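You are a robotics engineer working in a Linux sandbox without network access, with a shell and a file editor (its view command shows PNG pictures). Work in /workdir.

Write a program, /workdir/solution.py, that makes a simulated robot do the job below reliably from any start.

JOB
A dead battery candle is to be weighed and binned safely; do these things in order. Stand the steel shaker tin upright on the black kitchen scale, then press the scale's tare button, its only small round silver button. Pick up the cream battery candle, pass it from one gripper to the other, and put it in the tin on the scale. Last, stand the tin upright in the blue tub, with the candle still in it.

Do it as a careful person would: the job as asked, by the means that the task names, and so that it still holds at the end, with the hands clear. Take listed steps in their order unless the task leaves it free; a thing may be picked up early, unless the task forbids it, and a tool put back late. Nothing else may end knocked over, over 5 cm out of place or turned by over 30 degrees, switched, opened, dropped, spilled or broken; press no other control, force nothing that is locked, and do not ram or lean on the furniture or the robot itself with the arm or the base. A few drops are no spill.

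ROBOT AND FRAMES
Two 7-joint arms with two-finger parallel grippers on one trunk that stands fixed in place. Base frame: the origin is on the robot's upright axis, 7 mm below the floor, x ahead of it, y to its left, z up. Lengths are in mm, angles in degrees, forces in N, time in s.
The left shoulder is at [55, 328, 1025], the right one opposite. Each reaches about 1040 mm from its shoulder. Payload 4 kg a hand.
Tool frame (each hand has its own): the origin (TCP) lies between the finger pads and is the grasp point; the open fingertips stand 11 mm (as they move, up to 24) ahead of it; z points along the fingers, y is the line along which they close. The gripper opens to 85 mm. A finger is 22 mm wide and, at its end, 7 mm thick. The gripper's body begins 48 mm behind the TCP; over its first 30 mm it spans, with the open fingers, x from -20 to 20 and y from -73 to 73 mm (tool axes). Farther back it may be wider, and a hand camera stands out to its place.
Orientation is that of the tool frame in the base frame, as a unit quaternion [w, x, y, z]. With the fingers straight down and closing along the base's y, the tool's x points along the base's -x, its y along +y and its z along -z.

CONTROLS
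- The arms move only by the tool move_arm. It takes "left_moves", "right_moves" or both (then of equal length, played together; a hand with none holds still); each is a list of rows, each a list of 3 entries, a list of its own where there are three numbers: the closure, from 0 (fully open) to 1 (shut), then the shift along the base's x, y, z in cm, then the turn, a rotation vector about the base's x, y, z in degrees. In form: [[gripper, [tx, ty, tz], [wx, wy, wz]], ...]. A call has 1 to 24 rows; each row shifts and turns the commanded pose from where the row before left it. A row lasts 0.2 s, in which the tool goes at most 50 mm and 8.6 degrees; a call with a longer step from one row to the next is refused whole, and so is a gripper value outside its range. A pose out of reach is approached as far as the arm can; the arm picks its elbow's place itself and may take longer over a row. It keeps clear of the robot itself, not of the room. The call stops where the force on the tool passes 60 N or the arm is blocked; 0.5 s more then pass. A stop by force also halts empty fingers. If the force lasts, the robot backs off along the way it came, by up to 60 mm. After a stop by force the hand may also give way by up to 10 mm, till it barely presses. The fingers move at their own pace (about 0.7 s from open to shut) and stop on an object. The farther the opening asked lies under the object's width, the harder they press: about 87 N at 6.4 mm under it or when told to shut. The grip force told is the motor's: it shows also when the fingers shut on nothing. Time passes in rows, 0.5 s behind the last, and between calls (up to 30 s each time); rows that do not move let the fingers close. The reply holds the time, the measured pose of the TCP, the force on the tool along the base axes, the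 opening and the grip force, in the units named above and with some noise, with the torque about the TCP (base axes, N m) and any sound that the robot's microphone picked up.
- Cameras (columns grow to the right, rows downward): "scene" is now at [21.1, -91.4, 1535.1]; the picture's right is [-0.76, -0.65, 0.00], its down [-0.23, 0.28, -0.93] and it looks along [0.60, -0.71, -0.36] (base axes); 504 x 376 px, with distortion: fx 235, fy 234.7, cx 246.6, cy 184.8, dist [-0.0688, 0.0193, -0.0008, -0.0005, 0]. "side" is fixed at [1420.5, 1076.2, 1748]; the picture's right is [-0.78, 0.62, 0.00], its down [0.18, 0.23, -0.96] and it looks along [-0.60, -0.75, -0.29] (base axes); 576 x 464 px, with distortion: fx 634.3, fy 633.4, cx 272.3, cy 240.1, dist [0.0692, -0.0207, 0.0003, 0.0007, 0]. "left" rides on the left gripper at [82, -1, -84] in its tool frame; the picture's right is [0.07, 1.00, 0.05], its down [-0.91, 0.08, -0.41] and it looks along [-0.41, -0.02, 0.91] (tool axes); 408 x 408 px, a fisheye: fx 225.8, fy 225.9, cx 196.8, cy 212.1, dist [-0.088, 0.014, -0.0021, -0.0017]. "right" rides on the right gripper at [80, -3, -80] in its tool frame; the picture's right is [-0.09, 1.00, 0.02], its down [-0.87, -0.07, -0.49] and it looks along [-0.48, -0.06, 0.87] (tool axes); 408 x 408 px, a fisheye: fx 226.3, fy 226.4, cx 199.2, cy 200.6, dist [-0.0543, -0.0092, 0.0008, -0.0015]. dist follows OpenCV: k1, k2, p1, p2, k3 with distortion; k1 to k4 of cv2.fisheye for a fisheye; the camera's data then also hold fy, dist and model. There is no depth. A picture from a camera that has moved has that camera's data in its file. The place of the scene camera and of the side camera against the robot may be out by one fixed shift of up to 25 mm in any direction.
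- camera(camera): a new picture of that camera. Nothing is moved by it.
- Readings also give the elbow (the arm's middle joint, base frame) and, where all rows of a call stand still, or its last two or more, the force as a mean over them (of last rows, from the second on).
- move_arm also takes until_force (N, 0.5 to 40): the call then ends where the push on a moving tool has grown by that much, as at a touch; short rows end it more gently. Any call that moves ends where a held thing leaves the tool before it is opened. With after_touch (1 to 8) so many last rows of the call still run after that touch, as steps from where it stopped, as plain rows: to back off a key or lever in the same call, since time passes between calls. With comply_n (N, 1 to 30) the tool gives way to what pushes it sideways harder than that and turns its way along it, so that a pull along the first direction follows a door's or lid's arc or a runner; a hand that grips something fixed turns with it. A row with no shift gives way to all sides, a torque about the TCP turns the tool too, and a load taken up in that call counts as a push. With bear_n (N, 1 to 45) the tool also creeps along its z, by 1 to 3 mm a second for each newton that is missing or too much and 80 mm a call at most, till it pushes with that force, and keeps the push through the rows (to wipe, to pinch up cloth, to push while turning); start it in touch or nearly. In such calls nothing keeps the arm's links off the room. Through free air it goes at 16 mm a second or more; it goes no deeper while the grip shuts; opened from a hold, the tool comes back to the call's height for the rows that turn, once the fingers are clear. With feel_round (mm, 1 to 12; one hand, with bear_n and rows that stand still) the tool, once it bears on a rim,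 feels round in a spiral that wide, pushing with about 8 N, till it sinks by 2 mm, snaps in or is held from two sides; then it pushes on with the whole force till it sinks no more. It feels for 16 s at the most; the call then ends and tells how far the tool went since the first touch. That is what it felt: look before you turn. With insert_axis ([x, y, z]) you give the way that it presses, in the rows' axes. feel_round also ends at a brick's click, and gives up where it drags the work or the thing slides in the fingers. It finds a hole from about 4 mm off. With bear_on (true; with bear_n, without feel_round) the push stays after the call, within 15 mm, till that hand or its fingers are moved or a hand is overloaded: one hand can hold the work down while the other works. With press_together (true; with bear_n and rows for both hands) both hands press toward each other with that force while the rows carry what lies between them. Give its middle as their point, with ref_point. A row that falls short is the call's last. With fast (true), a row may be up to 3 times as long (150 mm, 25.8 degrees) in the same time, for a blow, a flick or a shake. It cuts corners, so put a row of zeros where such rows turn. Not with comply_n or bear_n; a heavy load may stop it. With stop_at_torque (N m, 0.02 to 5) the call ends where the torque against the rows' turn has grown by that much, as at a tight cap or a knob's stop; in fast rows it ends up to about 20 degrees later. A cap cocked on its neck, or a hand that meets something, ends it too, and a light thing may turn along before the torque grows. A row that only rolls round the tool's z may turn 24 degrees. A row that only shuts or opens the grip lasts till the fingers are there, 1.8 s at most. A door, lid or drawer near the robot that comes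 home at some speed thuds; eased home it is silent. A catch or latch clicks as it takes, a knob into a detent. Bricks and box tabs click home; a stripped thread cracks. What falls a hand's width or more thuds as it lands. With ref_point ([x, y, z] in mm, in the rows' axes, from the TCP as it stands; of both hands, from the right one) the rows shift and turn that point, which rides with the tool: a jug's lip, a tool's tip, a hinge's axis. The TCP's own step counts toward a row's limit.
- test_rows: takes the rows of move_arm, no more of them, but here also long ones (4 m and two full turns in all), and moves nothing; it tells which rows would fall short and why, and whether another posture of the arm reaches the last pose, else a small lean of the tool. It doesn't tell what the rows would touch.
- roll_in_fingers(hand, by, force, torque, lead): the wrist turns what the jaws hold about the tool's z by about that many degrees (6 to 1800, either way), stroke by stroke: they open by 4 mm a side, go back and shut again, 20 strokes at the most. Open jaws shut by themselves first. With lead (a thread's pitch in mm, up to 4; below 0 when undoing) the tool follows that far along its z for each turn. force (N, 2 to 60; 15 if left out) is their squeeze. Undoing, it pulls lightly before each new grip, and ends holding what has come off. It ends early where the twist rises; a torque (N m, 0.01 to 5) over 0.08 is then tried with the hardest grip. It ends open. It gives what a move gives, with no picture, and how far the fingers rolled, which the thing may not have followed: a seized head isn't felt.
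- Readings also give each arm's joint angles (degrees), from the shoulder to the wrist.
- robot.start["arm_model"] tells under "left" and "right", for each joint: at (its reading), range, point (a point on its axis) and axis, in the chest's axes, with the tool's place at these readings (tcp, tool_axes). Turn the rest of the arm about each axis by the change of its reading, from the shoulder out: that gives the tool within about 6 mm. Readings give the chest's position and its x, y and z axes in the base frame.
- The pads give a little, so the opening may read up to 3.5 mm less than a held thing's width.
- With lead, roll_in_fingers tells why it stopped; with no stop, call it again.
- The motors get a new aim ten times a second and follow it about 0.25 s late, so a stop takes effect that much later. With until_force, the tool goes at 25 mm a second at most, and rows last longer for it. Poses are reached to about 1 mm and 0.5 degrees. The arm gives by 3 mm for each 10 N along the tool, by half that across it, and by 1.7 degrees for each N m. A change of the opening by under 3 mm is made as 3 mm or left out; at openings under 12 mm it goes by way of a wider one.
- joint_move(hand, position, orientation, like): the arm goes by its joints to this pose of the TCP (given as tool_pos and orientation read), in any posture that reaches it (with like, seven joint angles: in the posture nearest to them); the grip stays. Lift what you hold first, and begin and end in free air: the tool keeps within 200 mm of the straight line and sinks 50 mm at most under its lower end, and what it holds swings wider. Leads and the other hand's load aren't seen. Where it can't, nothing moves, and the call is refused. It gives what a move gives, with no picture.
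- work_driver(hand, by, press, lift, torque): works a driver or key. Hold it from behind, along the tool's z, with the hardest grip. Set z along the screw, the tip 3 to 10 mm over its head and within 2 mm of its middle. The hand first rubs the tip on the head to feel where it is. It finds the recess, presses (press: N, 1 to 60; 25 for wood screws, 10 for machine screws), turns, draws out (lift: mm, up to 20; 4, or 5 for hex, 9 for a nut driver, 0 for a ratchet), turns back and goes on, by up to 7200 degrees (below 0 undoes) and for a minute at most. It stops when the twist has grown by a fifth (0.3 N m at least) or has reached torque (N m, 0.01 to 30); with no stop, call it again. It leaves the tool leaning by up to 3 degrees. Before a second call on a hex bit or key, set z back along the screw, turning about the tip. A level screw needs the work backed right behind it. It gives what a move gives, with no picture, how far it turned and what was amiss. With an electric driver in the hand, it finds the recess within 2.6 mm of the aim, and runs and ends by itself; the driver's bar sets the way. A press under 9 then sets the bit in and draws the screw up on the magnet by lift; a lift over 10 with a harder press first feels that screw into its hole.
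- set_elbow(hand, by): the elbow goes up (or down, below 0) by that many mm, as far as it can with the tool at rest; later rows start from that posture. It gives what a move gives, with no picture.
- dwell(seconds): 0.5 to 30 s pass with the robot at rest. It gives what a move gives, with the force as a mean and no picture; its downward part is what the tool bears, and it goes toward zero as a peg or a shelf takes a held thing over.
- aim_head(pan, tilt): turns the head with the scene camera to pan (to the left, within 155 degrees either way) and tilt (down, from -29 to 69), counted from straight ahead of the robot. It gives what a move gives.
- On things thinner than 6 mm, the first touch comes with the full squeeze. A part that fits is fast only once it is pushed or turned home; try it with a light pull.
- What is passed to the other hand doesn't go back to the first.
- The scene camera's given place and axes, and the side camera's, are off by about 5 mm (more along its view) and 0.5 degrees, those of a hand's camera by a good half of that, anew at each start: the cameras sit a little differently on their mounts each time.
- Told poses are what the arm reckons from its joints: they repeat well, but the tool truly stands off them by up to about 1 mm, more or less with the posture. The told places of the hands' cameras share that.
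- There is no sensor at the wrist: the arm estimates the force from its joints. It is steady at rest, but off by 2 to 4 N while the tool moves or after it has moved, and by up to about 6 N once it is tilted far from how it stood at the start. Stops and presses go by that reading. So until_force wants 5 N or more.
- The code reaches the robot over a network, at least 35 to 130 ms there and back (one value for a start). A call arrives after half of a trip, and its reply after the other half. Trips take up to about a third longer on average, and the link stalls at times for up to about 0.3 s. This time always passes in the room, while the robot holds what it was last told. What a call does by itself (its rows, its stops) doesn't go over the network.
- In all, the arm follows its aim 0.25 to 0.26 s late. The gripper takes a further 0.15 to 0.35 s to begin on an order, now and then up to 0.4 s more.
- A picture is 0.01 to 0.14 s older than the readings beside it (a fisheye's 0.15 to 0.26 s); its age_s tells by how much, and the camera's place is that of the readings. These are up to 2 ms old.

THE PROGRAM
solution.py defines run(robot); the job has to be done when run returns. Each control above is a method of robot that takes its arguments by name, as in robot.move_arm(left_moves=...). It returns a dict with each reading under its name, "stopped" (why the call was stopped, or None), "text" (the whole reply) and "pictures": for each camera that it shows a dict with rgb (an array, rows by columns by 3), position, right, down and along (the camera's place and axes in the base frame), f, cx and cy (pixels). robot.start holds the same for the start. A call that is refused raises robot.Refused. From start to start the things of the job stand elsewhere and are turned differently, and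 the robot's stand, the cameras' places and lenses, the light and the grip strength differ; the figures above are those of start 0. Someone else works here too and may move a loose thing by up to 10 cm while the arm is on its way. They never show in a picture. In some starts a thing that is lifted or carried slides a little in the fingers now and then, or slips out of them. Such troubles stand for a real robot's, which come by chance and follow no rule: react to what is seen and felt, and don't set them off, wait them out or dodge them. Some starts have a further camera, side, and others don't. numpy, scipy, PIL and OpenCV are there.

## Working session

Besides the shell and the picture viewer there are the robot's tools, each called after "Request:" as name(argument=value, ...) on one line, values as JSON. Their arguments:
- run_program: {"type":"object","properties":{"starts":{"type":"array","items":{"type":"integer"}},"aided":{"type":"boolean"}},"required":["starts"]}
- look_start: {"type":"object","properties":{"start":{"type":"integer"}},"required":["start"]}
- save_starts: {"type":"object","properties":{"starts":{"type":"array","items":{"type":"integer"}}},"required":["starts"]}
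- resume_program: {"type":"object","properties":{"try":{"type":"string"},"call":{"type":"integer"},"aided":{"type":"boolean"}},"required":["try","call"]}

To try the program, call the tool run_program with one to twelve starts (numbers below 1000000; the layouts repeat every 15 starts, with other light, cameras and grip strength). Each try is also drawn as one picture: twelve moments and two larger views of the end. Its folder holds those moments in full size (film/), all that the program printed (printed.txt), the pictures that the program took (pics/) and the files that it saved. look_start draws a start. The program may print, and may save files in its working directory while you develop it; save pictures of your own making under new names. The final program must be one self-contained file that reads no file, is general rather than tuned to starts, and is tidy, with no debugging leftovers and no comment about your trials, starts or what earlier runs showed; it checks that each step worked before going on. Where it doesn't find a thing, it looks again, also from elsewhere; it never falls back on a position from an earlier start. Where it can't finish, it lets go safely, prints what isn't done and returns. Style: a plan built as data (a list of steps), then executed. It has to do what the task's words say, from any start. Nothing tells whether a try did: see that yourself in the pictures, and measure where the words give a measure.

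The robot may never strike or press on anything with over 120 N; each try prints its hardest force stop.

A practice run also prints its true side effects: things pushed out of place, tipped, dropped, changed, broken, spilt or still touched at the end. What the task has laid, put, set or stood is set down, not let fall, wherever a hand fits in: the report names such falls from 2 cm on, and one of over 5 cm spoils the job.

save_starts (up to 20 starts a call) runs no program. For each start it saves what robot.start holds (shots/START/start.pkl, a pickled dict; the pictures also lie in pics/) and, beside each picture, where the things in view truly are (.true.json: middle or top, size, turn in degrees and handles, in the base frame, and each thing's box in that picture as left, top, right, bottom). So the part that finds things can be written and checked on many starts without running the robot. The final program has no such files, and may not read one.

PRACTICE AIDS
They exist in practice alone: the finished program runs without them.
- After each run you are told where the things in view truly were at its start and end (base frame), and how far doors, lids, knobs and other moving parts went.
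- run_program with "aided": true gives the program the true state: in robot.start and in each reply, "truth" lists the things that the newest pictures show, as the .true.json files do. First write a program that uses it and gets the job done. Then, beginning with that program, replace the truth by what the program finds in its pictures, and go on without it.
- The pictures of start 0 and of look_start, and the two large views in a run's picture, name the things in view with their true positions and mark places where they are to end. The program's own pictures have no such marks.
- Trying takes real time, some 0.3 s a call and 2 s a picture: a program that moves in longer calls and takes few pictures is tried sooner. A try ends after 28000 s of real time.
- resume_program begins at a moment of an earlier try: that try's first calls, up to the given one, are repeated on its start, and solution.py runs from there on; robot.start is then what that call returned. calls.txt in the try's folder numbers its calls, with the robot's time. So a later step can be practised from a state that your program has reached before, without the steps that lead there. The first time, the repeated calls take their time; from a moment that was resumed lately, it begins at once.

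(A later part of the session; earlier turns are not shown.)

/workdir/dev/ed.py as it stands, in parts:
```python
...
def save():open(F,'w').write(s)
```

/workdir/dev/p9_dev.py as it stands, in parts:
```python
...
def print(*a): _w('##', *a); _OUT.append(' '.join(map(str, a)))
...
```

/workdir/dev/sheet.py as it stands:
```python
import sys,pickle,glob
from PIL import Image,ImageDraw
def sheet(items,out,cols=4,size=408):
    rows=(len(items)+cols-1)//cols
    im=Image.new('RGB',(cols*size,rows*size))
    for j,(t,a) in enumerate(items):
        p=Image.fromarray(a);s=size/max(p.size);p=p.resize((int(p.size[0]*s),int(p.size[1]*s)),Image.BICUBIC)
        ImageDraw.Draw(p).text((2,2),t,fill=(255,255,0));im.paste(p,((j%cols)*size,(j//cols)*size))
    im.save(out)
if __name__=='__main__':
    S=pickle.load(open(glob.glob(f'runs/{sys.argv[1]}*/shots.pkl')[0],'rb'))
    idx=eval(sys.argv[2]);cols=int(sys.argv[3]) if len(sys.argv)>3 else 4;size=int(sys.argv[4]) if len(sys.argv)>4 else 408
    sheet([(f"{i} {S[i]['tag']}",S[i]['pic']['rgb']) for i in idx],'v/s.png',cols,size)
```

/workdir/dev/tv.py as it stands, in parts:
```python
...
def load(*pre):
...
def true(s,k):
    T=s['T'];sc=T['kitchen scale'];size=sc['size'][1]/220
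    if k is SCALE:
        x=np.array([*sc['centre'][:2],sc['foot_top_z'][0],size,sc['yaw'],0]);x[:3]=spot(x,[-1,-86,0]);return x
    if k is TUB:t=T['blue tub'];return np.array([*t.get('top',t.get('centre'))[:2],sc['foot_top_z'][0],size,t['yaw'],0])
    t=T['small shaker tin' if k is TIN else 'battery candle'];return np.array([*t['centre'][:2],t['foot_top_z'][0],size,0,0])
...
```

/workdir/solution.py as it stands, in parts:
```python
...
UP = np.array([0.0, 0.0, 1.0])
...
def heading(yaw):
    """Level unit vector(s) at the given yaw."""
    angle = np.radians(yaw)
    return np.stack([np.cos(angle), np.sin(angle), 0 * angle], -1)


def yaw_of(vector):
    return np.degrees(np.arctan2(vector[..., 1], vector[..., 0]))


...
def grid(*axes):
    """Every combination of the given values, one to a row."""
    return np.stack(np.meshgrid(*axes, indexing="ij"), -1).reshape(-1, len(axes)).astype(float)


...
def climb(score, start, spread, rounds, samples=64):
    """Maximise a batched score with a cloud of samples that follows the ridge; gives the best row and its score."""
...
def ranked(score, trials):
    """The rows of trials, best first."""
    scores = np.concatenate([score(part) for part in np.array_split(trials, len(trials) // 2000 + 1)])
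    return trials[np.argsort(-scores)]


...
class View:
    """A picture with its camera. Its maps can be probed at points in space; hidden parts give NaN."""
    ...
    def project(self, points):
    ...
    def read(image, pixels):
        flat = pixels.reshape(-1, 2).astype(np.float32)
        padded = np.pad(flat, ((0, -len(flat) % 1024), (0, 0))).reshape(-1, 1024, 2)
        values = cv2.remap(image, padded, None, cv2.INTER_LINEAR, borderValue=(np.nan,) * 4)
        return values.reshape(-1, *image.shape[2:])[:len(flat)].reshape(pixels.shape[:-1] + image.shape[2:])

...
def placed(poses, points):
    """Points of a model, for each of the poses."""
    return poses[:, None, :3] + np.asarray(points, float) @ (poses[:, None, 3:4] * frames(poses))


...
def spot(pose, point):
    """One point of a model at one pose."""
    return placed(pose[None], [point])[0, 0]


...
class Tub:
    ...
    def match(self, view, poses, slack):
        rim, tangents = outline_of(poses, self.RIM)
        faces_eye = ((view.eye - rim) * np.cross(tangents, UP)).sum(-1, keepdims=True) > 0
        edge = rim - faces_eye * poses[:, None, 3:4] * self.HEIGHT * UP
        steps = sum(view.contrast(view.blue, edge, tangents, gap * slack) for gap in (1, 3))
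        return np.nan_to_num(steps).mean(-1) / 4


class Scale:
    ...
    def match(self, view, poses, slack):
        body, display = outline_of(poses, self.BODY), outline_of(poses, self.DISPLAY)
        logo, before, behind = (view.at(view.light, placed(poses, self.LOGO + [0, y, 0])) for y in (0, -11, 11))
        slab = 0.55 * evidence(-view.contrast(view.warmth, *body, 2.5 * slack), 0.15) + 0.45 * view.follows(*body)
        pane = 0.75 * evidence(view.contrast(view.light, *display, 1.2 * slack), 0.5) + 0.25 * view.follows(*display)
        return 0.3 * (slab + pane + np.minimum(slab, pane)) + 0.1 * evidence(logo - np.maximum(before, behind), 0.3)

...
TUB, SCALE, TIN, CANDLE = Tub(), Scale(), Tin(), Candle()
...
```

Request:
run_program(starts=[200,201,202,203,204,205,206,207,208,209,210,211])

```text
start 200: the program ran to its end; ended at 341 s after 266 calls; force stops 0; side effects: none; picture: runs/021_start200/film.png
truly, at the start (base frame, mm): small shaker tin middle [808.0, -386.0, 1002.0], turned -29.0 degrees; kitchen scale pan top [848.0, -182.0, 959.0], turned -96.0 degrees; kitchen scale tare button middle [747.0, -222.0, 960.0], slid to -0.0 (shut 0.0, open 2.0); battery candle middle [941.0, 63.0, 979.0], turned -87.0 degrees; blue tub top [816.0, -590.0, 946.0], turned 151.0 degrees
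truly, at the end (base frame, mm): small shaker tin middle [818.0, -588.0, 1006.0], turned -42.0 degrees; kitchen scale pan top [848.0, -182.0, 959.0], turned -96.0 degrees; kitchen scale tare button middle [747.0, -222.0, 960.0], slid to -0.0 (shut 0.0, open 2.0); battery candle middle [818.0, -592.0, 987.0], turned 176.0 degrees; blue tub top [816.0, -590.0, 946.0], turned 151.0 degrees; first candle button middle [818.0, -583.0, 1004.0], slid to -0.0 (shut 0.0, open 3.0); blue tub middle [816.0, -590.0, 975.0], turned 151.0 degrees
truly, parts that move: kitchen scale tare button slides from 0 (shut) to 2 (open) mm: -0 at the start, -0 to 1.5 on the way, -0 at the end; first candle button slides from 0 (shut) to 3 (open) mm: -0 at the start, -0 to -0 on the way, -0 at the end
Done: find the things
Done: stand the tin on the scale
Done: press the tare button
Done: pick up the candle
Done: pass the candle to the other hand
Done: put the candle in the tin
Done: stand the tin in the blue tub
Done: take the hands clear

start 201: the program ran to its end; ended at 377 s after 272 calls; force stops 0; side effects: none; picture: runs/021_start201/film.png
truly, at the start (base frame, mm): small shaker tin middle [911.0, -362.0, 1153.0], turned -53.0 degrees; kitchen scale pan top [993.0, -100.0, 1103.0], turned -100.0 degrees; kitchen scale tare button middle [873.0, -138.0, 1104.0], slid to -0.0 (shut 0.0, open 2.0); battery candle middle [950.0, 386.0, 1126.0], turned -92.0 degrees
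truly, at the end (base frame, mm): small shaker tin middle [911.0, -596.0, 1157.0], turned -68.0 degrees; kitchen scale pan top [993.0, -100.0, 1103.0], turned -100.0 degrees; kitchen scale tare button middle [873.0, -138.0, 1104.0], slid to -0.0 (shut 0.0, open 2.0); battery candle middle [915.0, -596.0, 1134.0], turned 149.0 degrees; first candle button middle [920.0, -587.0, 1154.0], slid to -0.0 (shut 0.0, open 3.0)
truly, parts that move: kitchen scale tare button slides from 0 (shut) to 2 (open) mm: -0 at the start, -0 to 0.7 on the way, -0 at the end; first candle button slides from 0 (shut) to 3 (open) mm: -0 at the start, -0 to -0 on the way, -0 at the end
Done: find the things
Done: stand the tin on the scale
Done: press the tare button
Done: pick up the candle
Done: pass the candle to the other hand
Done: put the candle in the tin
Done: stand the tin in the blue tub
Done: take the hands clear

start 202: the program ran to its end; ended at 343 s after 268 calls; force stops 0; side effects: none; picture: runs/021_start202/film.png
truly, at the start (base frame, mm): small shaker tin middle [837.0, -399.0, 1007.0], turned 99.0 degrees; kitchen scale pan top [812.0, -231.0, 964.0], turned -97.0 degrees; kitchen scale tare button middle [710.0, -269.0, 965.0], slid to -0.0 (shut 0.0, open 2.0); battery candle middle [790.0, 140.0, 984.0], turned -130.0 degrees
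truly, at the end (base frame, mm): small shaker tin middle [804.0, -645.0, 1011.0], turned 81.0 degrees; kitchen scale pan top [812.0, -231.0, 964.0], turned -97.0 degrees; kitchen scale tare button middle [710.0, -269.0, 965.0], slid to -0.0 (shut 0.0, open 2.0); battery candle middle [802.0, -642.0, 991.0], turned 128.0 degrees; blue tub top [803.0, -646.0, 951.0], turned -23.0 degrees; blue tub middle [803.0, -646.0, 979.0], turned -23.0 degrees; three sided menu stand middle [938.0, 519.0, 1042.0], turned -20.0 degrees
truly, parts that move: kitchen scale tare button slides from 0 (shut) to 2 (open) mm: -0 at the start, -0 to 1.5 on the way, -0 at the end; first candle button slides from 0 (shut) to 3 (open) mm: -0 at the start, -0 to -0 on the way, -0 at the end
Done: find the things
Done: stand the tin on the scale
Done: press the tare button
Done: pick up the candle
Done: pass the candle to the other hand
Done: put the candle in the tin
Done: stand the tin in the blue tub
Done: take the hands clear

start 203: the program ran to its end; ended at 371 s after 272 calls; force stops 0; side effects: none; picture: runs/021_start203/film.png
truly, at the start (base frame, mm): small shaker tin middle [784.0, -309.0, 1121.0], turned -68.0 degrees; kitchen scale pan top [904.0, -94.0, 1072.0], turned -92.0 degrees; kitchen scale tare button middle [794.0, -146.0, 1073.0], slid to -0.0 (shut 0.0, open 2.0); battery candle middle [953.0, 258.0, 1095.0], turned -116.0 degrees; blue tub top [925.0, -662.0, 1057.0], turned -164.0 degrees
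truly, at the end (base frame, mm): small shaker tin middle [906.0, -654.0, 1125.0], turned -96.0 degrees; kitchen scale pan top [904.0, -94.0, 1072.0], turned -92.0 degrees; kitchen scale tare button middle [794.0, -146.0, 1073.0], slid to -0.0 (shut 0.0, open 2.0); battery candle middle [909.0, -653.0, 1103.0], turned 143.0 degrees; blue tub top [925.0, -662.0, 1057.0], turned -164.0 degrees
truly, parts that move: kitchen scale tare button slides from 0 (shut) to 2 (open) mm: -0 at the start, -0 to 1.5 on the way, -0 at the end; first candle button slides from 0 (shut) to 3 (open) mm: -0 at the start, -0 to -0 on the way, -0 at the end
Done: find the things
Done: stand the tin on the scale
Done: press the tare button
Done: pick up the candle
Done: pass the candle to the other hand
Done: put the candle in the tin
Done: stand the tin in the blue tub
Done: take the hands clear

start 204: the program ran to its end; ended at 393 s after 304 calls; force stops 0; side effects: none; picture: runs/021_start204/film.png
truly, at the start (base frame, mm): small shaker tin middle [303.0, -799.0, 1169.0], turned -148.0 degrees; kitchen scale pan top [530.0, -754.0, 1118.0], turned -150.0 degrees; battery candle middle [750.0, -468.0, 1142.0], turned 0.0 degrees; kitchen scale middle [520.0, -737.0, 1108.0], turned -150.0 degrees; blue tub middle [181.0, -1039.0, 1136.0], turned -158.0 degrees
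truly, at the end (base frame, mm): small shaker tin middle [180.0, -1040.0, 1173.0], turned -166.0 degrees; kitchen scale pan top [530.0, -754.0, 1118.0], turned -150.0 degrees; battery candle middle [179.0, -1038.0, 1150.0], turned -126.0 degrees; blue tub middle [181.0, -1039.0, 1136.0], turned -158.0 degrees; kitchen scale middle [520.0, -737.0, 1108.0], turned -150.0 degrees
truly, parts that move: kitchen scale tare button slides from 0 (shut) to 2 (open) mm: -0 at the start, -0 to 0.1 on the way, -0 at the end; first candle button slides from 0 (shut) to 3 (open) mm: -0 at the start, -0 to -0 on the way, -0 at the end
Done: find the things
Done: stand the tin on the scale
Done: press the tare button
Done: pick up the candle
Done: pass the candle to the other hand
Done: put the candle in the tin
Done: stand the tin in the blue tub
Done: take the hands clear

start 205: the program ran to its end; ended at 342 s after 269 calls; force stops 0; side effects: none; picture: runs/021_start205/film.png
truly, at the start (base frame, mm): small shaker tin middle [811.0, -414.0, 1031.0], turned -41.0 degrees; kitchen scale pan top [836.0, -200.0, 987.0], turned -97.0 degrees; kitchen scale tare button middle [732.0, -240.0, 988.0], slid to -0.0 (shut 0.0, open 2.0); battery candle middle [730.0, 82.0, 1008.0], turned -147.0 degrees
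truly, at the end (base frame, mm): small shaker tin middle [770.0, -783.0, 1035.0], turned -70.0 degrees; kitchen scale pan top [836.0, -200.0, 987.0], turned -97.0 degrees; kitchen scale tare button middle [732.0, -240.0, 988.0], slid to -0.0 (shut 0.0, open 2.0); battery candle middle [767.0, -782.0, 1015.0], turned 102.0 degrees; blue tub middle [777.0, -785.0, 1003.0], turned -6.0 degrees
truly, parts that move: kitchen scale tare button slides from 0 (shut) to 2 (open) mm: -0 at the start, -0 to 1.7 on the way, -0 at the end; first candle button slides from 0 (shut) to 3 (open) mm: -0 at the start, -0 to -0 on the way, -0 at the end
Done: find the things
Done: stand the tin on the scale
Done: press the tare button
Done: pick up the candle
Done: pass the candle to the other hand
Done: put the candle in the tin
Done: stand the tin in the blue tub
Done: take the hands clear

start 206: the program ran to its end; ended at 338 s after 266 calls; force stops 0; side effects: none; picture: runs/021_start206/film.png
truly, at the start (base frame, mm): small shaker tin middle [832.0, -435.0, 1015.0], turned 73.0 degrees; kitchen scale pan top [859.0, -219.0, 970.0], turned -83.0 degrees; kitchen scale tare button middle [769.0, -282.0, 971.0], slid to -0.0 (shut 0.0, open 2.0); battery candle middle [860.0, 143.0, 991.0], turned 143.0 degrees; blue tub top [864.0, -601.0, 957.0], turned 177.0 degrees
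truly, at the end (base frame, mm): small shaker tin middle [856.0, -600.0, 1018.0], turned 62.0 degrees; kitchen scale pan top [859.0, -219.0, 970.0], turned -83.0 degrees; kitchen scale tare button middle [769.0, -282.0, 971.0], slid to -0.0 (shut 0.0, open 2.0); battery candle middle [853.0, -600.0, 999.0], turned 51.0 degrees; blue tub top [864.0, -601.0, 957.0], turned 177.0 degrees; first candle button middle [861.0, -606.0, 1016.0], slid to -0.0 (shut 0.0, open 3.0)
truly, parts that move: kitchen scale tare button slides from 0 (shut) to 2 (open) mm: -0 at the start, -0 to -0 on the way, -0 at the end; first candle button slides from 0 (shut) to 3 (open) mm: -0 at the start, -0 to -0 on the way, -0 at the end
Done: find the things
Done: stand the tin on the scale
Done: press the tare button
Done: pick up the candle
Done: pass the candle to the other hand
Done: put the candle in the tin
Done: stand the tin in the blue tub
Done: take the hands clear

start 207: the program ran to its end; ended at 360 s after 267 calls; force stops 0; side effects: none; picture: runs/021_start207/film.png
truly, at the start (base frame, mm): small shaker tin middle [901.0, -417.0, 1141.0], turned 164.0 degrees; kitchen scale pan top [890.0, -248.0, 1092.0], turned -76.0 degrees; kitchen scale tare button middle [799.0, -331.0, 1093.0], slid to -0.0 (shut 0.0, open 2.0); battery candle middle [878.0, 96.0, 1115.0], turned 86.0 degrees
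truly, at the end (base frame, mm): small shaker tin middle [866.0, -778.0, 1145.0], turned 141.0 degrees; kitchen scale pan top [890.0, -248.0, 1092.0], turned -76.0 degrees; kitchen scale tare button middle [799.0, -331.0, 1093.0], slid to -0.0 (shut 0.0, open 2.0); battery candle middle [869.0, -779.0, 1123.0], turned -13.0 degrees; blue tub top [870.0, -768.0, 1077.0], turned 157.0 degrees
truly, parts that move: kitchen scale tare button slides from 0 (shut) to 2 (open) mm: -0 at the start, -0 to 2.1 on the way, -0 at the end; first candle button slides from 0 (shut) to 3 (open) mm: -0 at the start, -0 to -0 on the way, -0 at the end
Done: find the things
Done: stand the tin on the scale
Done: press the tare button
Done: pick up the candle
Done: pass the candle to the other hand
Done: put the candle in the tin
Done: stand the tin in the blue tub
Done: take the hands clear

start 208: the program ran to its end; ended at 356 s after 268 calls; force stops 0; side effects: none; picture: runs/021_start208/film.png
truly, at the start (base frame, mm): small shaker tin middle [827.0, -275.0, 992.0], turned -144.0 degrees; kitchen scale pan top [883.0, -71.0, 949.0], turned -78.0 degrees; kitchen scale tare button middle [800.0, -141.0, 950.0], slid to -0.0 (shut 0.0, open 2.0); battery candle middle [865.0, 255.0, 969.0], turned 79.0 degrees
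truly, at the end (base frame, mm): small shaker tin middle [864.0, -529.0, 996.0], turned -162.0 degrees; kitchen scale pan top [883.0, -71.0, 949.0], turned -78.0 degrees; kitchen scale tare button middle [800.0, -141.0, 950.0], slid to -0.0 (shut 0.0, open 2.0); battery candle middle [862.0, -527.0, 977.0], turned -16.0 degrees; blue tub top [867.0, -530.0, 936.0], turned -14.0 degrees; first candle button middle [859.0, -536.0, 994.0], slid to -0.0 (shut 0.0, open 3.0); blue tub middle [867.0, -530.0, 965.0], turned -14.0 degrees
truly, parts that move: kitchen scale tare button slides from 0 (shut) to 2 (open) mm: -0 at the start, -0 to 1.1 on the way, -0 at the end; first candle button slides from 0 (shut) to 3 (open) mm: -0 at the start, -0 to -0 on the way, -0 at the end
Done: find the things
Done: stand the tin on the scale
Done: press the tare button
Done: pick up the candle
Done: pass the candle to the other hand
Done: put the candle in the tin
Done: stand the tin in the blue tub
Done: take the hands clear

start 209: the program ran to its end; ended at 375 s after 279 calls; force stops 0; side effects: none; picture: runs/021_start209/film.png
truly, at the start (base frame, mm): small shaker tin middle [877.0, -240.0, 1154.0], turned 152.0 degrees; kitchen scale pan top [928.0, -63.0, 1104.0], turned -102.0 degrees; kitchen scale tare button middle [807.0, -97.0, 1105.0], slid to -0.0 (shut 0.0, open 2.0); battery candle middle [885.0, 132.0, 1128.0], turned 124.0 degrees
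truly, at the end (base frame, mm): small shaker tin middle [912.0, -583.0, 1159.0], turned 133.0 degrees; kitchen scale pan top [928.0, -63.0, 1104.0], turned -102.0 degrees; kitchen scale tare button middle [807.0, -97.0, 1105.0], slid to -0.0 (shut 0.0, open 2.0); battery candle middle [913.0, -585.0, 1136.0], turned 17.0 degrees
truly, parts that move: kitchen scale tare button slides from 0 (shut) to 2 (open) mm: -0 at the start, -0 to 2 on the way, -0 at the end; first candle button slides from 0 (shut) to 3 (open) mm: -0 at the start, -0 to -0 on the way, -0 at the end
Done: find the things
Done: stand the tin on the scale
Done: press the tare button
Done: pick up the candle
Done: pass the candle to the other hand
Done: put the candle in the tin
Done: stand the tin in the blue tub
Done: take the hands clear

start 210: the program ran to its end; ended at 341 s after 265 calls; force stops 0; side effects: none; picture: runs/021_start210/film.png
truly, at the start (base frame, mm): small shaker tin middle [428.0, -933.0, 1147.0], turned 160.0 degrees; kitchen scale pan top [504.0, -756.0, 1098.0], turned -149.0 degrees; kitchen scale tare button middle [398.0, -692.0, 1099.0], slid to -0.0 (shut 0.0, open 2.0); battery candle middle [684.0, -413.0, 1121.0], turned 61.0 degrees; blue tub top [115.0, -1033.0, 1083.0], turned 91.0 degrees; kitchen scale middle [494.0, -740.0, 1088.0], turned -149.0 degrees
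truly, at the end (base frame, mm): small shaker tin middle [118.0, -1034.0, 1151.0], turned 133.0 degrees; kitchen scale pan top [504.0, -756.0, 1098.0], turned -149.0 degrees; kitchen scale tare button middle [398.0, -692.0, 1099.0], slid to -0.0 (shut 0.0, open 2.0); battery candle middle [122.0, -1033.0, 1129.0], turned -52.0 degrees; blue tub top [115.0, -1033.0, 1083.0], turned 91.0 degrees; syrup bottle middle [416.0, -1048.0, 1210.0], turned -156.0 degrees; kitchen scale middle [494.0, -740.0, 1088.0], turned -149.0 degrees; blue tub middle [115.0, -1033.0, 1115.0], turned 91.0 degrees; bitters bottle middle [577.0, -941.0, 1158.0], turned -100.0 degrees; syrup bottle middle [509.0, -1097.0, 1210.0], turned -69.0 degrees; bitters bottle middle [639.0, -883.0, 1158.0], turned -138.0 degrees
truly, parts that move: kitchen scale tare button slides from 0 (shut) to 2 (open) mm: -0 at the start, -0 to 2.1 on the way, -0 at the end; first candle button slides from 0 (shut) to 3 (open) mm: -0 at the start, -0 to -0 on the way, -0 at the end
Done: find the things
Done: stand the tin on the scale
Done: press the tare button
Done: pick up the candle
Done: pass the candle to the other hand
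Done: put the candle in the tin
Done: stand the tin in the blue tub
Done: take the hands clear

start 211: the program ran to its end; ended at 365 s after 271 calls; force stops 0; side effects: none; picture: runs/021_start211/film.png
truly, at the start (base frame, mm): small shaker tin middle [877.0, -306.0, 1030.0], turned 170.0 degrees; kitchen scale pan top [988.0, -86.0, 985.0], turned -95.0 degrees; kitchen scale tare button middle [885.0, -129.0, 986.0], slid to -0.0 (shut 0.0, open 2.0); battery candle middle [919.0, 327.0, 1006.0], turned 43.0 degrees; blue tub top [950.0, -588.0, 972.0], turned 117.0 degrees
truly, at the end (base frame, mm): small shaker tin middle [930.0, -583.0, 1034.0], turned 150.0 degrees; kitchen scale pan top [988.0, -86.0, 985.0], turned -95.0 degrees; kitchen scale tare button middle [885.0, -129.0, 986.0], slid to -0.0 (shut 0.0, open 2.0); battery candle middle [934.0, -582.0, 1014.0], turned -54.0 degrees
truly, parts that move: kitchen scale tare button slides from 0 (shut) to 2 (open) mm: -0 at the start, -0 to 0.8 on the way, -0 at the end; first candle button slides from 0 (shut) to 3 (open) mm: -0 at the start, -0 to -0 on the way, -0 at the end
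Done: find the things
Done: stand the tin on the scale
Done: press the tare button
Done: pick up the candle
Done: pass the candle to the other hand
Done: put the candle in the tin
Done: stand the tin in the blue tub
Done: take the hands clear
```

```bash
cd /workdir && export OMP_NUM_THREADS=1; cp solution.py dev/old/solution_021_final.py; cat > dev/displays.py <<'E'
import sys,glob,json,re
exec(open('dev/tv.py').read())
from PIL import Image
cols=[]
for d in sorted(sum((glob.glob(f'runs/{p}_*') for p in sys.argv[1:]),[])):
    n=int(d.split('start')[1]);T={}
    for f in glob.glob(f'runs/0[12]*/shots.pkl'):
        if int(f.split('start')[1].split('/')[0])%15==n%15 and f.split('/')[1][:3] in('019','020'):
            for s in pickle.load(open(f,'rb'))[:9]:T.update({t['name']:t for t in s['truth']})
            break
    sc=true({'T':T},SCALE)
    L=[l.split() for l in open(d+'/calls.txt') if l[0].isdigit()]
    pics=[p for p in sorted(glob.glob(d+'/pics/*.png')) if '/000_' not in p];k=-1;tiles=[]
    for i,l in enumerate(L):
        if l[3]=='camera':
            k+=1
            if L[i-1][3]=='dwell' and L[i-2][3]=='dwell':
                pic=json.load(open(pics[k][:-3]+'json'));pic=pic.get('camera',pic) if isinstance(pic.get('camera'),dict) else pic
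                pic['rgb']=np.array(Image.open(pics[k]).convert('RGB'));pic.setdefault('f',pic.get('fx'))
                v=View(pic);P=placed(sc[None],grid(np.arange(-45,75,.75),np.arange(30,-30,-.75),[18]))[0]
                u=v.project(P).reshape(160,80,2).transpose(1,0,2).astype(np.float32)
                t=cv2.remap(pic['rgb'],np.ascontiguousarray(u),None,cv2.INTER_CUBIC);cv2.putText(t,str(n),(2,12),0,.45,(255,255,0));tiles.append(t)
    cols.append(np.vstack([tiles[0],tiles[-1]]))
while len(cols)%6:cols.append(0*cols[0])
Image.fromarray(np.vstack([np.hstack(cols[i:i+6]) for i in range(0,len(cols),6)])).save('v/displays.png')
E
python dev/displays.py 021
```

```text
(no output)
```

View /workdir/v/displays.png

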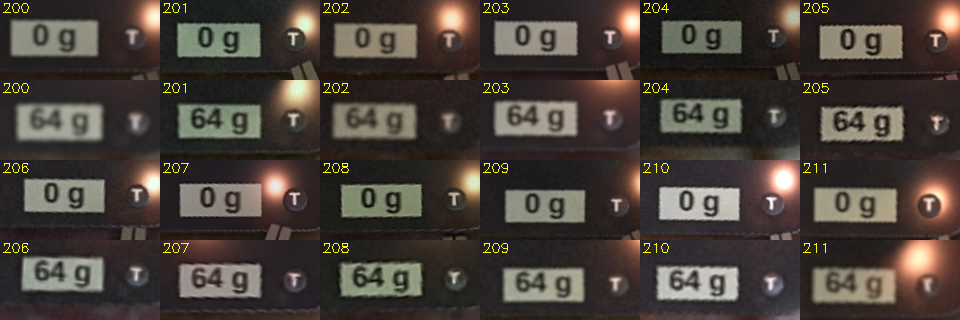

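View /workdir/runs/021_start206/film.png

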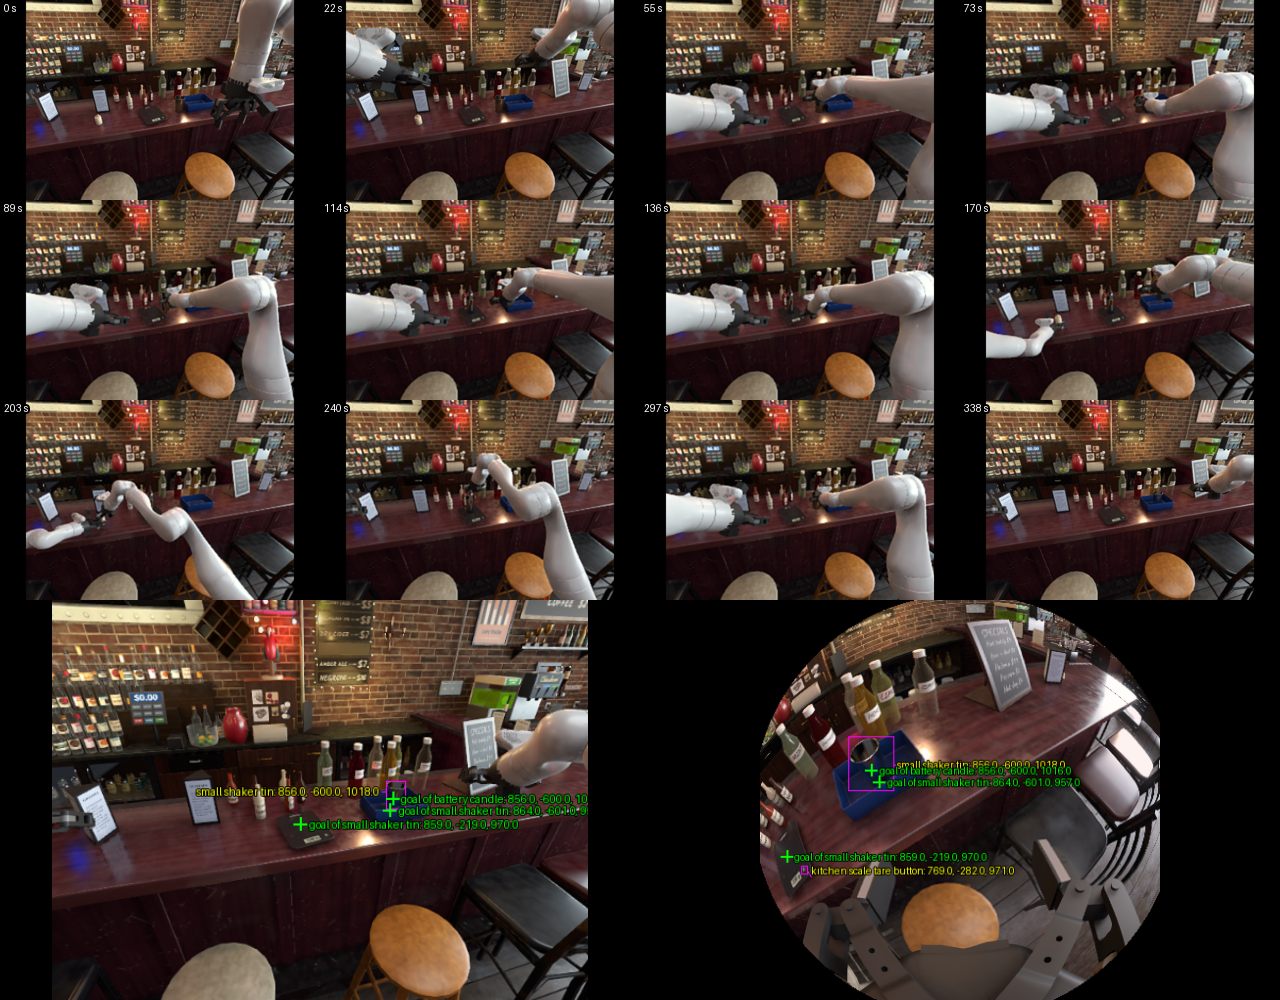

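Request:
run_program(starts=[212,213,214,3017,40218,51229,6126,71239,812347,9020,100011,123464])

```text
start 212: the program ran to its end; ended at 350 s after 264 calls; force stops 0; side effects: none; picture: runs/022_start212/film.png
truly, at the start (base frame, mm): small shaker tin middle [781.0, -393.0, 1105.0], turned 142.0 degrees; kitchen scale pan top [855.0, -195.0, 1056.0], turned -70.0 degrees; kitchen scale tare button middle [774.0, -284.0, 1057.0], slid to -0.0 (shut 0.0, open 2.0); battery candle middle [773.0, -2.0, 1079.0], turned -61.0 degrees
truly, at the end (base frame, mm): small shaker tin middle [807.0, -628.0, 1109.0], turned 129.0 degrees; kitchen scale pan top [855.0, -195.0, 1056.0], turned -70.0 degrees; kitchen scale tare button middle [774.0, -284.0, 1057.0], slid to -0.0 (shut 0.0, open 2.0); battery candle middle [808.0, -629.0, 1087.0], turned -135.0 degrees; first candle button middle [801.0, -622.0, 1106.0], slid to -0.0 (shut 0.0, open 3.0); blue tub middle [807.0, -629.0, 1074.0], turned 120.0 degrees
truly, parts that move: kitchen scale tare button slides from 0 (shut) to 2 (open) mm: -0 at the start, -0 to 0.1 on the way, -0 at the end; first candle button slides from 0 (shut) to 3 (open) mm: -0 at the start, -0 to -0 on the way, -0 at the end
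Done: find the things
Done: stand the tin on the scale
Done: press the tare button
Done: pick up the candle
Done: pass the candle to the other hand
Done: put the candle in the tin
Done: stand the tin in the blue tub
Done: take the hands clear

start 213: the program ran to its end; ended at 349 s after 268 calls; force stops 0; side effects: none; picture: runs/022_start213/film.png
truly, at the start (base frame, mm): small shaker tin middle [795.0, -448.0, 1165.0], turned 165.0 degrees; kitchen scale pan top [872.0, -248.0, 1115.0], turned -107.0 degrees; kitchen scale tare button middle [749.0, -273.0, 1116.0], slid to -0.0 (shut 0.0, open 2.0); battery candle middle [880.0, 174.0, 1138.0], turned 93.0 degrees
truly, at the end (base frame, mm): small shaker tin middle [828.0, -660.0, 1169.0], turned 149.0 degrees; kitchen scale pan top [872.0, -248.0, 1115.0], turned -107.0 degrees; kitchen scale tare button middle [749.0, -273.0, 1116.0], slid to -0.0 (shut 0.0, open 2.0); battery candle middle [831.0, -659.0, 1147.0], turned -13.0 degrees; first candle button middle [829.0, -669.0, 1167.0], slid to -0.0 (shut 0.0, open 3.0); blue tub middle [833.0, -663.0, 1133.0], turned 105.0 degrees
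truly, parts that move: kitchen scale tare button slides from 0 (shut) to 2 (open) mm: -0 at the start, -0 to 0.7 on the way, -0 at the end; first candle button slides from 0 (shut) to 3 (open) mm: -0 at the start, -0 to -0 on the way, -0 at the end
Done: find the things
Done: stand the tin on the scale
Done: press the tare button
Done: pick up the candle
Done: pass the candle to the other hand
Done: put the candle in the tin
Done: stand the tin in the blue tub
Done: take the hands clear

start 214: the program ran to its end; ended at 343 s after 263 calls; force stops 0; side effects: none; picture: runs/022_start214/film.png
truly, at the start (base frame, mm): small shaker tin middle [929.0, -260.0, 998.0], turned 36.0 degrees; kitchen scale pan top [898.0, -67.0, 954.0], turned -83.0 degrees; kitchen scale tare button middle [809.0, -129.0, 955.0], slid to -0.0 (shut 0.0, open 2.0); battery candle middle [929.0, 107.0, 975.0], turned 104.0 degrees; blue tub top [894.0, -395.0, 941.0], turned -92.0 degrees
truly, at the end (base frame, mm): small shaker tin middle [890.0, -396.0, 1002.0], turned 31.0 degrees; kitchen scale pan top [898.0, -67.0, 954.0], turned -83.0 degrees; kitchen scale tare button middle [809.0, -129.0, 955.0], slid to -0.0 (shut 0.0, open 2.0); battery candle middle [889.0, -395.0, 982.0], turned 21.0 degrees; blue tub top [894.0, -395.0, 941.0], turned -92.0 degrees; first candle button middle [893.0, -404.0, 999.0], slid to -0.0 (shut 0.0, open 3.0); blue tub middle [894.0, -395.0, 970.0], turned -92.0 degrees
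truly, parts that move: kitchen scale tare button slides from 0 (shut) to 2 (open) mm: -0 at the start, -0 to 1.8 on the way, -0 at the end; first candle button slides from 0 (shut) to 3 (open) mm: -0 at the start, -0 to -0 on the way, -0 at the end
Done: find the things
Done: stand the tin on the scale
Done: press the tare button
Done: pick up the candle
Done: pass the candle to the other hand
Done: put the candle in the tin
Done: stand the tin in the blue tub
Done: take the hands clear

start 3017: the program ran to its end; ended at 358 s after 270 calls; force stops 0; side effects: none; picture: runs/022_start3017/film.png
truly, at the start (base frame, mm): small shaker tin middle [781.0, -393.0, 1105.0], turned 142.0 degrees; kitchen scale pan top [855.0, -195.0, 1056.0], turned -70.0 degrees; kitchen scale tare button middle [774.0, -284.0, 1057.0], slid to -0.0 (shut 0.0, open 2.0); battery candle middle [773.0, -2.0, 1079.0], turned -61.0 degrees; kitchen scale middle [838.0, -201.0, 1047.0], turned -70.0 degrees; first candle button middle [764.0, -7.0, 1098.0], slid to -0.0 (shut 0.0, open 3.0); blue tub middle [807.0, -629.0, 1074.0], turned 120.0 degrees
truly, at the end (base frame, mm): small shaker tin middle [808.0, -634.0, 1109.0], turned 121.0 degrees; kitchen scale pan top [855.0, -195.0, 1056.0], turned -70.0 degrees; kitchen scale tare button middle [774.0, -284.0, 1057.0], slid to -0.0 (shut 0.0, open 2.0); battery candle middle [810.0, -631.0, 1087.0], turned -153.0 degrees; blue tub top [807.0, -629.0, 1042.0], turned 120.0 degrees; first candle button middle [805.0, -622.0, 1106.0], slid to -0.0 (shut 0.0, open 3.0); blue tub middle [807.0, -629.0, 1074.0], turned 120.0 degrees
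truly, parts that move: kitchen scale tare button slides from 0 (shut) to 2 (open) mm: -0 at the start, -0 to -0 on the way, -0 at the end; first candle button slides from 0 (shut) to 3 (open) mm: -0 at the start, -0 to -0 on the way, -0 at the end
Done: find the things
Done: stand the tin on the scale
Done: press the tare button
Done: pick up the candle
Done: pass the candle to the other hand
Done: put the candle in the tin
Done: stand the tin in the blue tub
Done: take the hands clear

start 40218: the program ran to its end; ended at 377 s after 276 calls; force stops 0; side effects: none; picture: runs/022_start40218/film.png
truly, at the start (base frame, mm): small shaker tin middle [795.0, -448.0, 1165.0], turned 165.0 degrees; kitchen scale pan top [872.0, -248.0, 1115.0], turned -107.0 degrees; kitchen scale tare button middle [749.0, -273.0, 1116.0], slid to -0.0 (shut 0.0, open 2.0); battery candle middle [880.0, 174.0, 1138.0], turned 93.0 degrees
truly, at the end (base frame, mm): small shaker tin middle [831.0, -664.0, 1169.0], turned 141.0 degrees; kitchen scale pan top [872.0, -248.0, 1115.0], turned -107.0 degrees; kitchen scale tare button middle [749.0, -273.0, 1116.0], slid to -0.0 (shut 0.0, open 2.0); battery candle middle [830.0, -666.0, 1147.0], turned -12.0 degrees; first candle button middle [828.0, -677.0, 1167.0], slid to -0.0 (shut 0.0, open 3.0); blue tub middle [833.0, -663.0, 1133.0], turned 105.0 degrees
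truly, parts that move: kitchen scale tare button slides from 0 (shut) to 2 (open) mm: -0 at the start, -0 to 0.7 on the way, -0 at the end; first candle button slides from 0 (shut) to 3 (open) mm: -0 at the start, -0 to -0 on the way, -0 at the end
Done: find the things
Done: stand the tin on the scale
Done: press the tare button
Done: pick up the candle
Done: pass the candle to the other hand
Done: put the candle in the tin
Done: stand the tin in the blue tub
Done: take the hands clear

start 51229: the program ran to its end; ended at 356 s after 269 calls; force stops 0; side effects: none; picture: runs/022_start51229/film.png
truly, at the start (base frame, mm): small shaker tin middle [929.0, -260.0, 998.0], turned 36.0 degrees; kitchen scale pan top [898.0, -67.0, 954.0], turned -83.0 degrees; kitchen scale tare button middle [809.0, -129.0, 955.0], slid to -0.0 (shut 0.0, open 2.0); battery candle middle [929.0, 107.0, 975.0], turned 104.0 degrees; blue tub top [894.0, -395.0, 941.0], turned -92.0 degrees
truly, at the end (base frame, mm): small shaker tin middle [889.0, -397.0, 1002.0], turned 34.0 degrees; kitchen scale pan top [898.0, -67.0, 954.0], turned -83.0 degrees; kitchen scale tare button middle [809.0, -129.0, 955.0], slid to -0.0 (shut 0.0, open 2.0); battery candle middle [888.0, -395.0, 982.0], turned 39.0 degrees; blue tub top [894.0, -395.0, 941.0], turned -92.0 degrees
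truly, parts that move: kitchen scale tare button slides from 0 (shut) to 2 (open) mm: -0 at the start, -0 to -0 on the way, -0 at the end; first candle button slides from 0 (shut) to 3 (open) mm: -0 at the start, -0 to -0 on the way, -0 at the end
Done: find the things
Done: stand the tin on the scale
Done: press the tare button
Done: pick up the candle
Done: pass the candle to the other hand
Done: put the candle in the tin
Done: stand the tin in the blue tub
Done: take the hands clear

start 6126: the program ran to its end; ended at 363 s after 272 calls; force stops 0; side effects: none; picture: runs/022_start6126/film.png
truly, at the start (base frame, mm): small shaker tin middle [911.0, -362.0, 1153.0], turned -53.0 degrees; kitchen scale pan top [993.0, -100.0, 1103.0], turned -100.0 degrees; battery candle middle [950.0, 386.0, 1126.0], turned -92.0 degrees
truly, at the end (base frame, mm): small shaker tin middle [912.0, -596.0, 1157.0], turned -65.0 degrees; kitchen scale pan top [993.0, -100.0, 1103.0], turned -100.0 degrees; kitchen scale tare button middle [873.0, -138.0, 1104.0], slid to -0.0 (shut 0.0, open 2.0); battery candle middle [916.0, -596.0, 1134.0], turned 156.0 degrees
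truly, parts that move: kitchen scale tare button slides from 0 (shut) to 2 (open) mm: -0 at the start, -0 to 0.8 on the way, -0 at the end; first candle button slides from 0 (shut) to 3 (open) mm: -0 at the start, -0 to -0 on the way, -0 at the end
Done: find the things
Done: stand the tin on the scale
Done: press the tare button
Done: pick up the candle
Done: pass the candle to the other hand
Done: put the candle in the tin
Done: stand the tin in the blue tub
Done: take the hands clear

start 71239: the program ran to its end; ended at 342 s after 263 calls; force stops 0; side effects: none; picture: runs/022_start71239/film.png
truly, at the start (base frame, mm): small shaker tin middle [929.0, -260.0, 998.0], turned 36.0 degrees; kitchen scale pan top [898.0, -67.0, 954.0], turned -83.0 degrees; kitchen scale tare button middle [809.0, -129.0, 955.0], slid to -0.0 (shut 0.0, open 2.0); battery candle middle [929.0, 107.0, 975.0], turned 104.0 degrees; blue tub top [894.0, -395.0, 941.0], turned -92.0 degrees
truly, at the end (base frame, mm): small shaker tin middle [891.0, -394.0, 1002.0], turned 26.0 degrees; kitchen scale pan top [898.0, -67.0, 954.0], turned -83.0 degrees; kitchen scale tare button middle [809.0, -129.0, 955.0], slid to -0.0 (shut 0.0, open 2.0); battery candle middle [893.0, -391.0, 982.0], turned 14.0 degrees; blue tub top [894.0, -395.0, 941.0], turned -92.0 degrees; first candle button middle [895.0, -400.0, 999.0], slid to -0.0 (shut 0.0, open 3.0); blue tub middle [894.0, -395.0, 970.0], turned -92.0 degrees
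truly, parts that move: kitchen scale tare button slides from 0 (shut) to 2 (open) mm: -0 at the start, -0 to 0.6 on the way, -0 at the end; first candle button slides from 0 (shut) to 3 (open) mm: -0 at the start, -0 to -0 on the way, -0 at the end
Done: find the things
Done: stand the tin on the scale
Done: press the tare button
Done: pick up the candle
Done: pass the candle to the other hand
Done: put the candle in the tin
Done: stand the tin in the blue tub
Done: take the hands clear

start 812347: the program ran to its end; ended at 367 s after 270 calls; force stops 0; side effects: none; picture: runs/022_start812347/film.png
truly, at the start (base frame, mm): small shaker tin middle [837.0, -399.0, 1007.0], turned 99.0 degrees; kitchen scale pan top [812.0, -231.0, 964.0], turned -97.0 degrees; kitchen scale tare button middle [710.0, -269.0, 965.0], slid to -0.0 (shut 0.0, open 2.0); battery candle middle [790.0, 140.0, 984.0], turned -130.0 degrees; blue tub top [803.0, -646.0, 951.0], turned -23.0 degrees
truly, at the end (base frame, mm): small shaker tin middle [803.0, -643.0, 1011.0], turned 82.0 degrees; kitchen scale pan top [812.0, -231.0, 964.0], turned -97.0 degrees; kitchen scale tare button middle [710.0, -269.0, 965.0], slid to -0.0 (shut 0.0, open 2.0); battery candle middle [802.0, -644.0, 991.0], turned 133.0 degrees; blue tub top [803.0, -646.0, 951.0], turned -23.0 degrees; blue tub middle [803.0, -646.0, 979.0], turned -23.0 degrees; three sided menu stand middle [938.0, 519.0, 1042.0], turned -20.0 degrees
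truly, parts that move: kitchen scale tare button slides from 0 (shut) to 2 (open) mm: -0 at the start, -0 to 0.2 on the way, -0 at the end; first candle button slides from 0 (shut) to 3 (open) mm: -0 at the start, -0 to -0 on the way, -0 at the end
Done: find the things
Done: stand the tin on the scale
Done: press the tare button
Done: pick up the candle
Done: pass the candle to the other hand
Done: put the candle in the tin
Done: stand the tin in the blue tub
Done: take the hands clear

start 9020: the program ran to its end; ended at 337 s after 262 calls; force stops 0; side effects: none; picture: runs/022_start9020/film.png
truly, at the start (base frame, mm): small shaker tin middle [808.0, -386.0, 1002.0], turned -29.0 degrees; kitchen scale pan top [848.0, -182.0, 959.0], turned -96.0 degrees; kitchen scale tare button middle [747.0, -222.0, 960.0], slid to -0.0 (shut 0.0, open 2.0); battery candle middle [941.0, 63.0, 979.0], turned -87.0 degrees
truly, at the end (base frame, mm): small shaker tin middle [821.0, -588.0, 1006.0], turned -42.0 degrees; kitchen scale pan top [848.0, -182.0, 959.0], turned -96.0 degrees; kitchen scale tare button middle [747.0, -222.0, 960.0], slid to -0.0 (shut 0.0, open 2.0); battery candle middle [825.0, -588.0, 987.0], turned 172.0 degrees; blue tub top [816.0, -590.0, 946.0], turned 151.0 degrees; first candle button middle [826.0, -579.0, 1004.0], slid to -0.0 (shut 0.0, open 3.0); blue tub middle [816.0, -590.0, 975.0], turned 151.0 degrees
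truly, parts that move: kitchen scale tare button slides from 0 (shut) to 2 (open) mm: -0 at the start, -0 to 1.6 on the way, -0 at the end; first candle button slides from 0 (shut) to 3 (open) mm: -0 at the start, -0 to -0 on the way, -0 at the end
Done: find the things
Done: stand the tin on the scale
Done: press the tare button
Done: pick up the candle
Done: pass the candle to the other hand
Done: put the candle in the tin
Done: stand the tin in the blue tub
Done: take the hands clear

start 100011: the program ran to its end; ended at 422 s after 302 calls; force stops 0; side effects: none; picture: runs/022_start100011/film.png
truly, at the start (base frame, mm): small shaker tin middle [911.0, -362.0, 1153.0], turned -53.0 degrees; kitchen scale pan top [993.0, -100.0, 1103.0], turned -100.0 degrees; kitchen scale tare button middle [873.0, -138.0, 1104.0], slid to -0.0 (shut 0.0, open 2.0); battery candle middle [950.0, 386.0, 1126.0], turned -92.0 degrees
truly, at the end (base frame, mm): small shaker tin middle [913.0, -599.0, 1157.0], turned -67.0 degrees; kitchen scale pan top [993.0, -100.0, 1103.0], turned -100.0 degrees; kitchen scale tare button middle [873.0, -138.0, 1104.0], slid to -0.0 (shut 0.0, open 2.0); battery candle middle [913.0, -602.0, 1134.0], turned 156.0 degrees; first candle button middle [918.0, -592.0, 1154.0], slid to -0.0 (shut 0.0, open 3.0)
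truly, parts that move: kitchen scale tare button slides from 0 (shut) to 2 (open) mm: -0 at the start, -0 to 2.1 on the way, -0 at the end; first candle button slides from 0 (shut) to 3 (open) mm: -0 at the start, -0 to -0 on the way, -0 at the end
Done: find the things
Done: stand the tin on the scale
Done: press the tare button
Trying to pick up the candle: the candle is no longer seen where it was
Done: pick up the candle
Done: pass the candle to the other hand
Done: put the candle in the tin
Done: stand the tin in the blue tub
Done: take the hands clear

start 123464: the program ran to its end; ended at 355 s after 265 calls; force stops 0; side effects: none; picture: runs/022_start123464/film.png
truly, at the start (base frame, mm): small shaker tin middle [877.0, -240.0, 1154.0], turned 152.0 degrees; kitchen scale pan top [928.0, -63.0, 1104.0], turned -102.0 degrees; kitchen scale tare button middle [807.0, -97.0, 1105.0], slid to -0.0 (shut 0.0, open 2.0); battery candle middle [885.0, 132.0, 1128.0], turned 124.0 degrees; blue tub top [929.0, -588.0, 1089.0], turned 7.0 degrees
truly, at the end (base frame, mm): small shaker tin middle [912.0, -584.0, 1159.0], turned 127.0 degrees; kitchen scale pan top [928.0, -63.0, 1104.0], turned -102.0 degrees; kitchen scale tare button middle [807.0, -97.0, 1105.0], slid to -0.0 (shut 0.0, open 2.0); battery candle middle [907.0, -585.0, 1136.0], turned 27.0 degrees; blue tub top [929.0, -588.0, 1089.0], turned 7.0 degrees
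truly, parts that move: kitchen scale tare button slides from 0 (shut) to 2 (open) mm: -0 at the start, -0 to 1.3 on the way, -0 at the end; first candle button slides from 0 (shut) to 3 (open) mm: -0 at the start, -0 to -0 on the way, -0 at the end
Done: find the things
Done: stand the tin on the scale
Done: press the tare button
Done: pick up the candle
Done: pass the candle to the other hand
Done: put the candle in the tin
Done: stand the tin in the blue tub
Done: take the hands clear
```

```bash
cd /workdir && export OMP_NUM_THREADS=1; python dev/displays.py 022; cat > /tmp/held.py <<'E'
import json
exec(open('dev/tv.py').read())
from PIL import Image
# height of the rim under the right camera in every picture that shows the tin in or at the fingers
for d in sorted(glob.glob('runs/02[12]_*')):
    out=[]
    for p in sorted(glob.glob(d+'/pics/*_right.png'))[12:]:
        pic=json.load(open(p[:-3]+'json'));pic['rgb']=np.array(Image.open(p).convert('RGB'));pic.setdefault('f',pic.get('fx'))
        eye=np.array(pic['position']);yaw=yaw_of(np.array(pic['along']));v=View(pic,subject=eye+[120,0,0])
        size=next(iter(globals().setdefault('SZ',{}).get(int(d.split('start')[1])%15,[None])))
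        if size is None:
            n=int(d.split('start')[1])%15
            f=next(f for f in glob.glob('runs/019*/shots.pkl')+glob.glob('runs/020*/shots.pkl') if int(f.split('start')[1].split('/')[0])%15==n)
            size=next(t['size'][1]/220 for s in pickle.load(open(f,'rb')) for t in s['truth'] if t['name']=='kitchen scale');SZ[n]=[size]
        g=grid(np.arange(30,90,4),np.arange(-14,15,4),np.arange(-125,-55,4))
        tr=np.column_stack([eye+g[:,:1]*heading(yaw)+g[:,1:2]*heading(yaw+90)+(g[:,2:]-130*size)*UP,np.tile([size,yaw,0],(len(g),1))])
        x=ranked(lambda q:TIN.match(v,q,2.),tr)[0];x,q=climb(lambda q:TIN.match(v,q,1.),x,[2,2,2,0,0,3],10)
        r=spot(x,130*UP)-eye
        out.append('%d'%np.linalg.norm(r) if q>.42 else '.')
    import re;print(d.split('start')[1],re.sub(r'(\. )+','| ',' '.join(out)+' '))
E
python /tmp/held.py; cmp solution.py dev/old/solution_021_final.py && cmp solution.py runs/022_start212/solution.py && echo same; grep -n -i -E "#.*(start |trial|run )" solution.py
```

```text
200 152 129 101 78 77 77 77 | 144 127 101 77 77 78 78 77 77 | 
201 155 131 104 75 75 75 75 76 | 203 136 | 82 82 82 82 82 82 82 | 
202 156 137 108 84 84 85 85 | 134 109 85 85 85 85 84 84 | 
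203 | 137 107 82 81 81 82 82 | 142 | 109 83 84 82 83 83 84 84 | 
204 151 133 105 79 79 79 79 | 181 151 | 136 105 80 80 80 80 80 80 | 
205 151 134 107 83 81 83 83 | 135 108 83 82 82 82 82 82 82 | 
206 150 133 107 82 81 82 82 | 203 | 135 107 83 82 82 82 82 82 | 
207 | 134 103 77 76 77 77 | 139 | 106 79 78 79 79 79 79 79 | 
208 134 136 108 84 85 84 84 | 157 134 108 84 85 85 85 85 85 | 
209 159 131 103 76 78 78 78 | 138 | 106 80 80 80 81 80 80 81 | 
210 153 135 109 83 82 82 83 | 135 108 83 83 83 83 83 83 83 | 
211 155 135 108 83 84 84 84 | 145 | 135 107 84 83 83 83 83 83 83 | 
100011 | 137 107 80 81 81 81 81 | 143 | 85 87 87 87 87 88 88 | 
123464 153 134 103 77 79 79 79 | 140 | 108 81 81 81 82 81 81 81 | 
212 167 139 111 84 85 85 85 | 137 110 85 85 85 85 85 85 | 
213 | 126 96 69 69 69 69 | 130 | 127 97 69 69 69 69 69 69 | 
214 131 129 101 78 78 78 78 | 130 102 78 77 78 79 79 | 
3017 157 129 100 74 73 74 74 | 129 99 74 78 79 79 78 78 | 
40218 | 120 90 64 65 66 67 | 173 128 | 120 90 66 65 65 65 77 64 | 
51229 153 129 104 79 78 78 78 | 148 130 103 79 78 79 79 79 | 
6126 153 140 111 81 82 82 82 82 | 147 | 88 88 89 90 89 89 89 | 
71239 141 138 111 88 88 88 88 | 137 111 88 88 88 87 87 | 
812347 152 136 110 86 102 100 100 | 138 110 87 102 101 102 101 101 | 
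9020 163 137 110 87 86 87 86 | 156 137 111 87 86 86 86 86 86 | 
same
1210:# After a try that fails, the hands let go of all but `keeps`, and the steps in `repairs` run before the next try.
```

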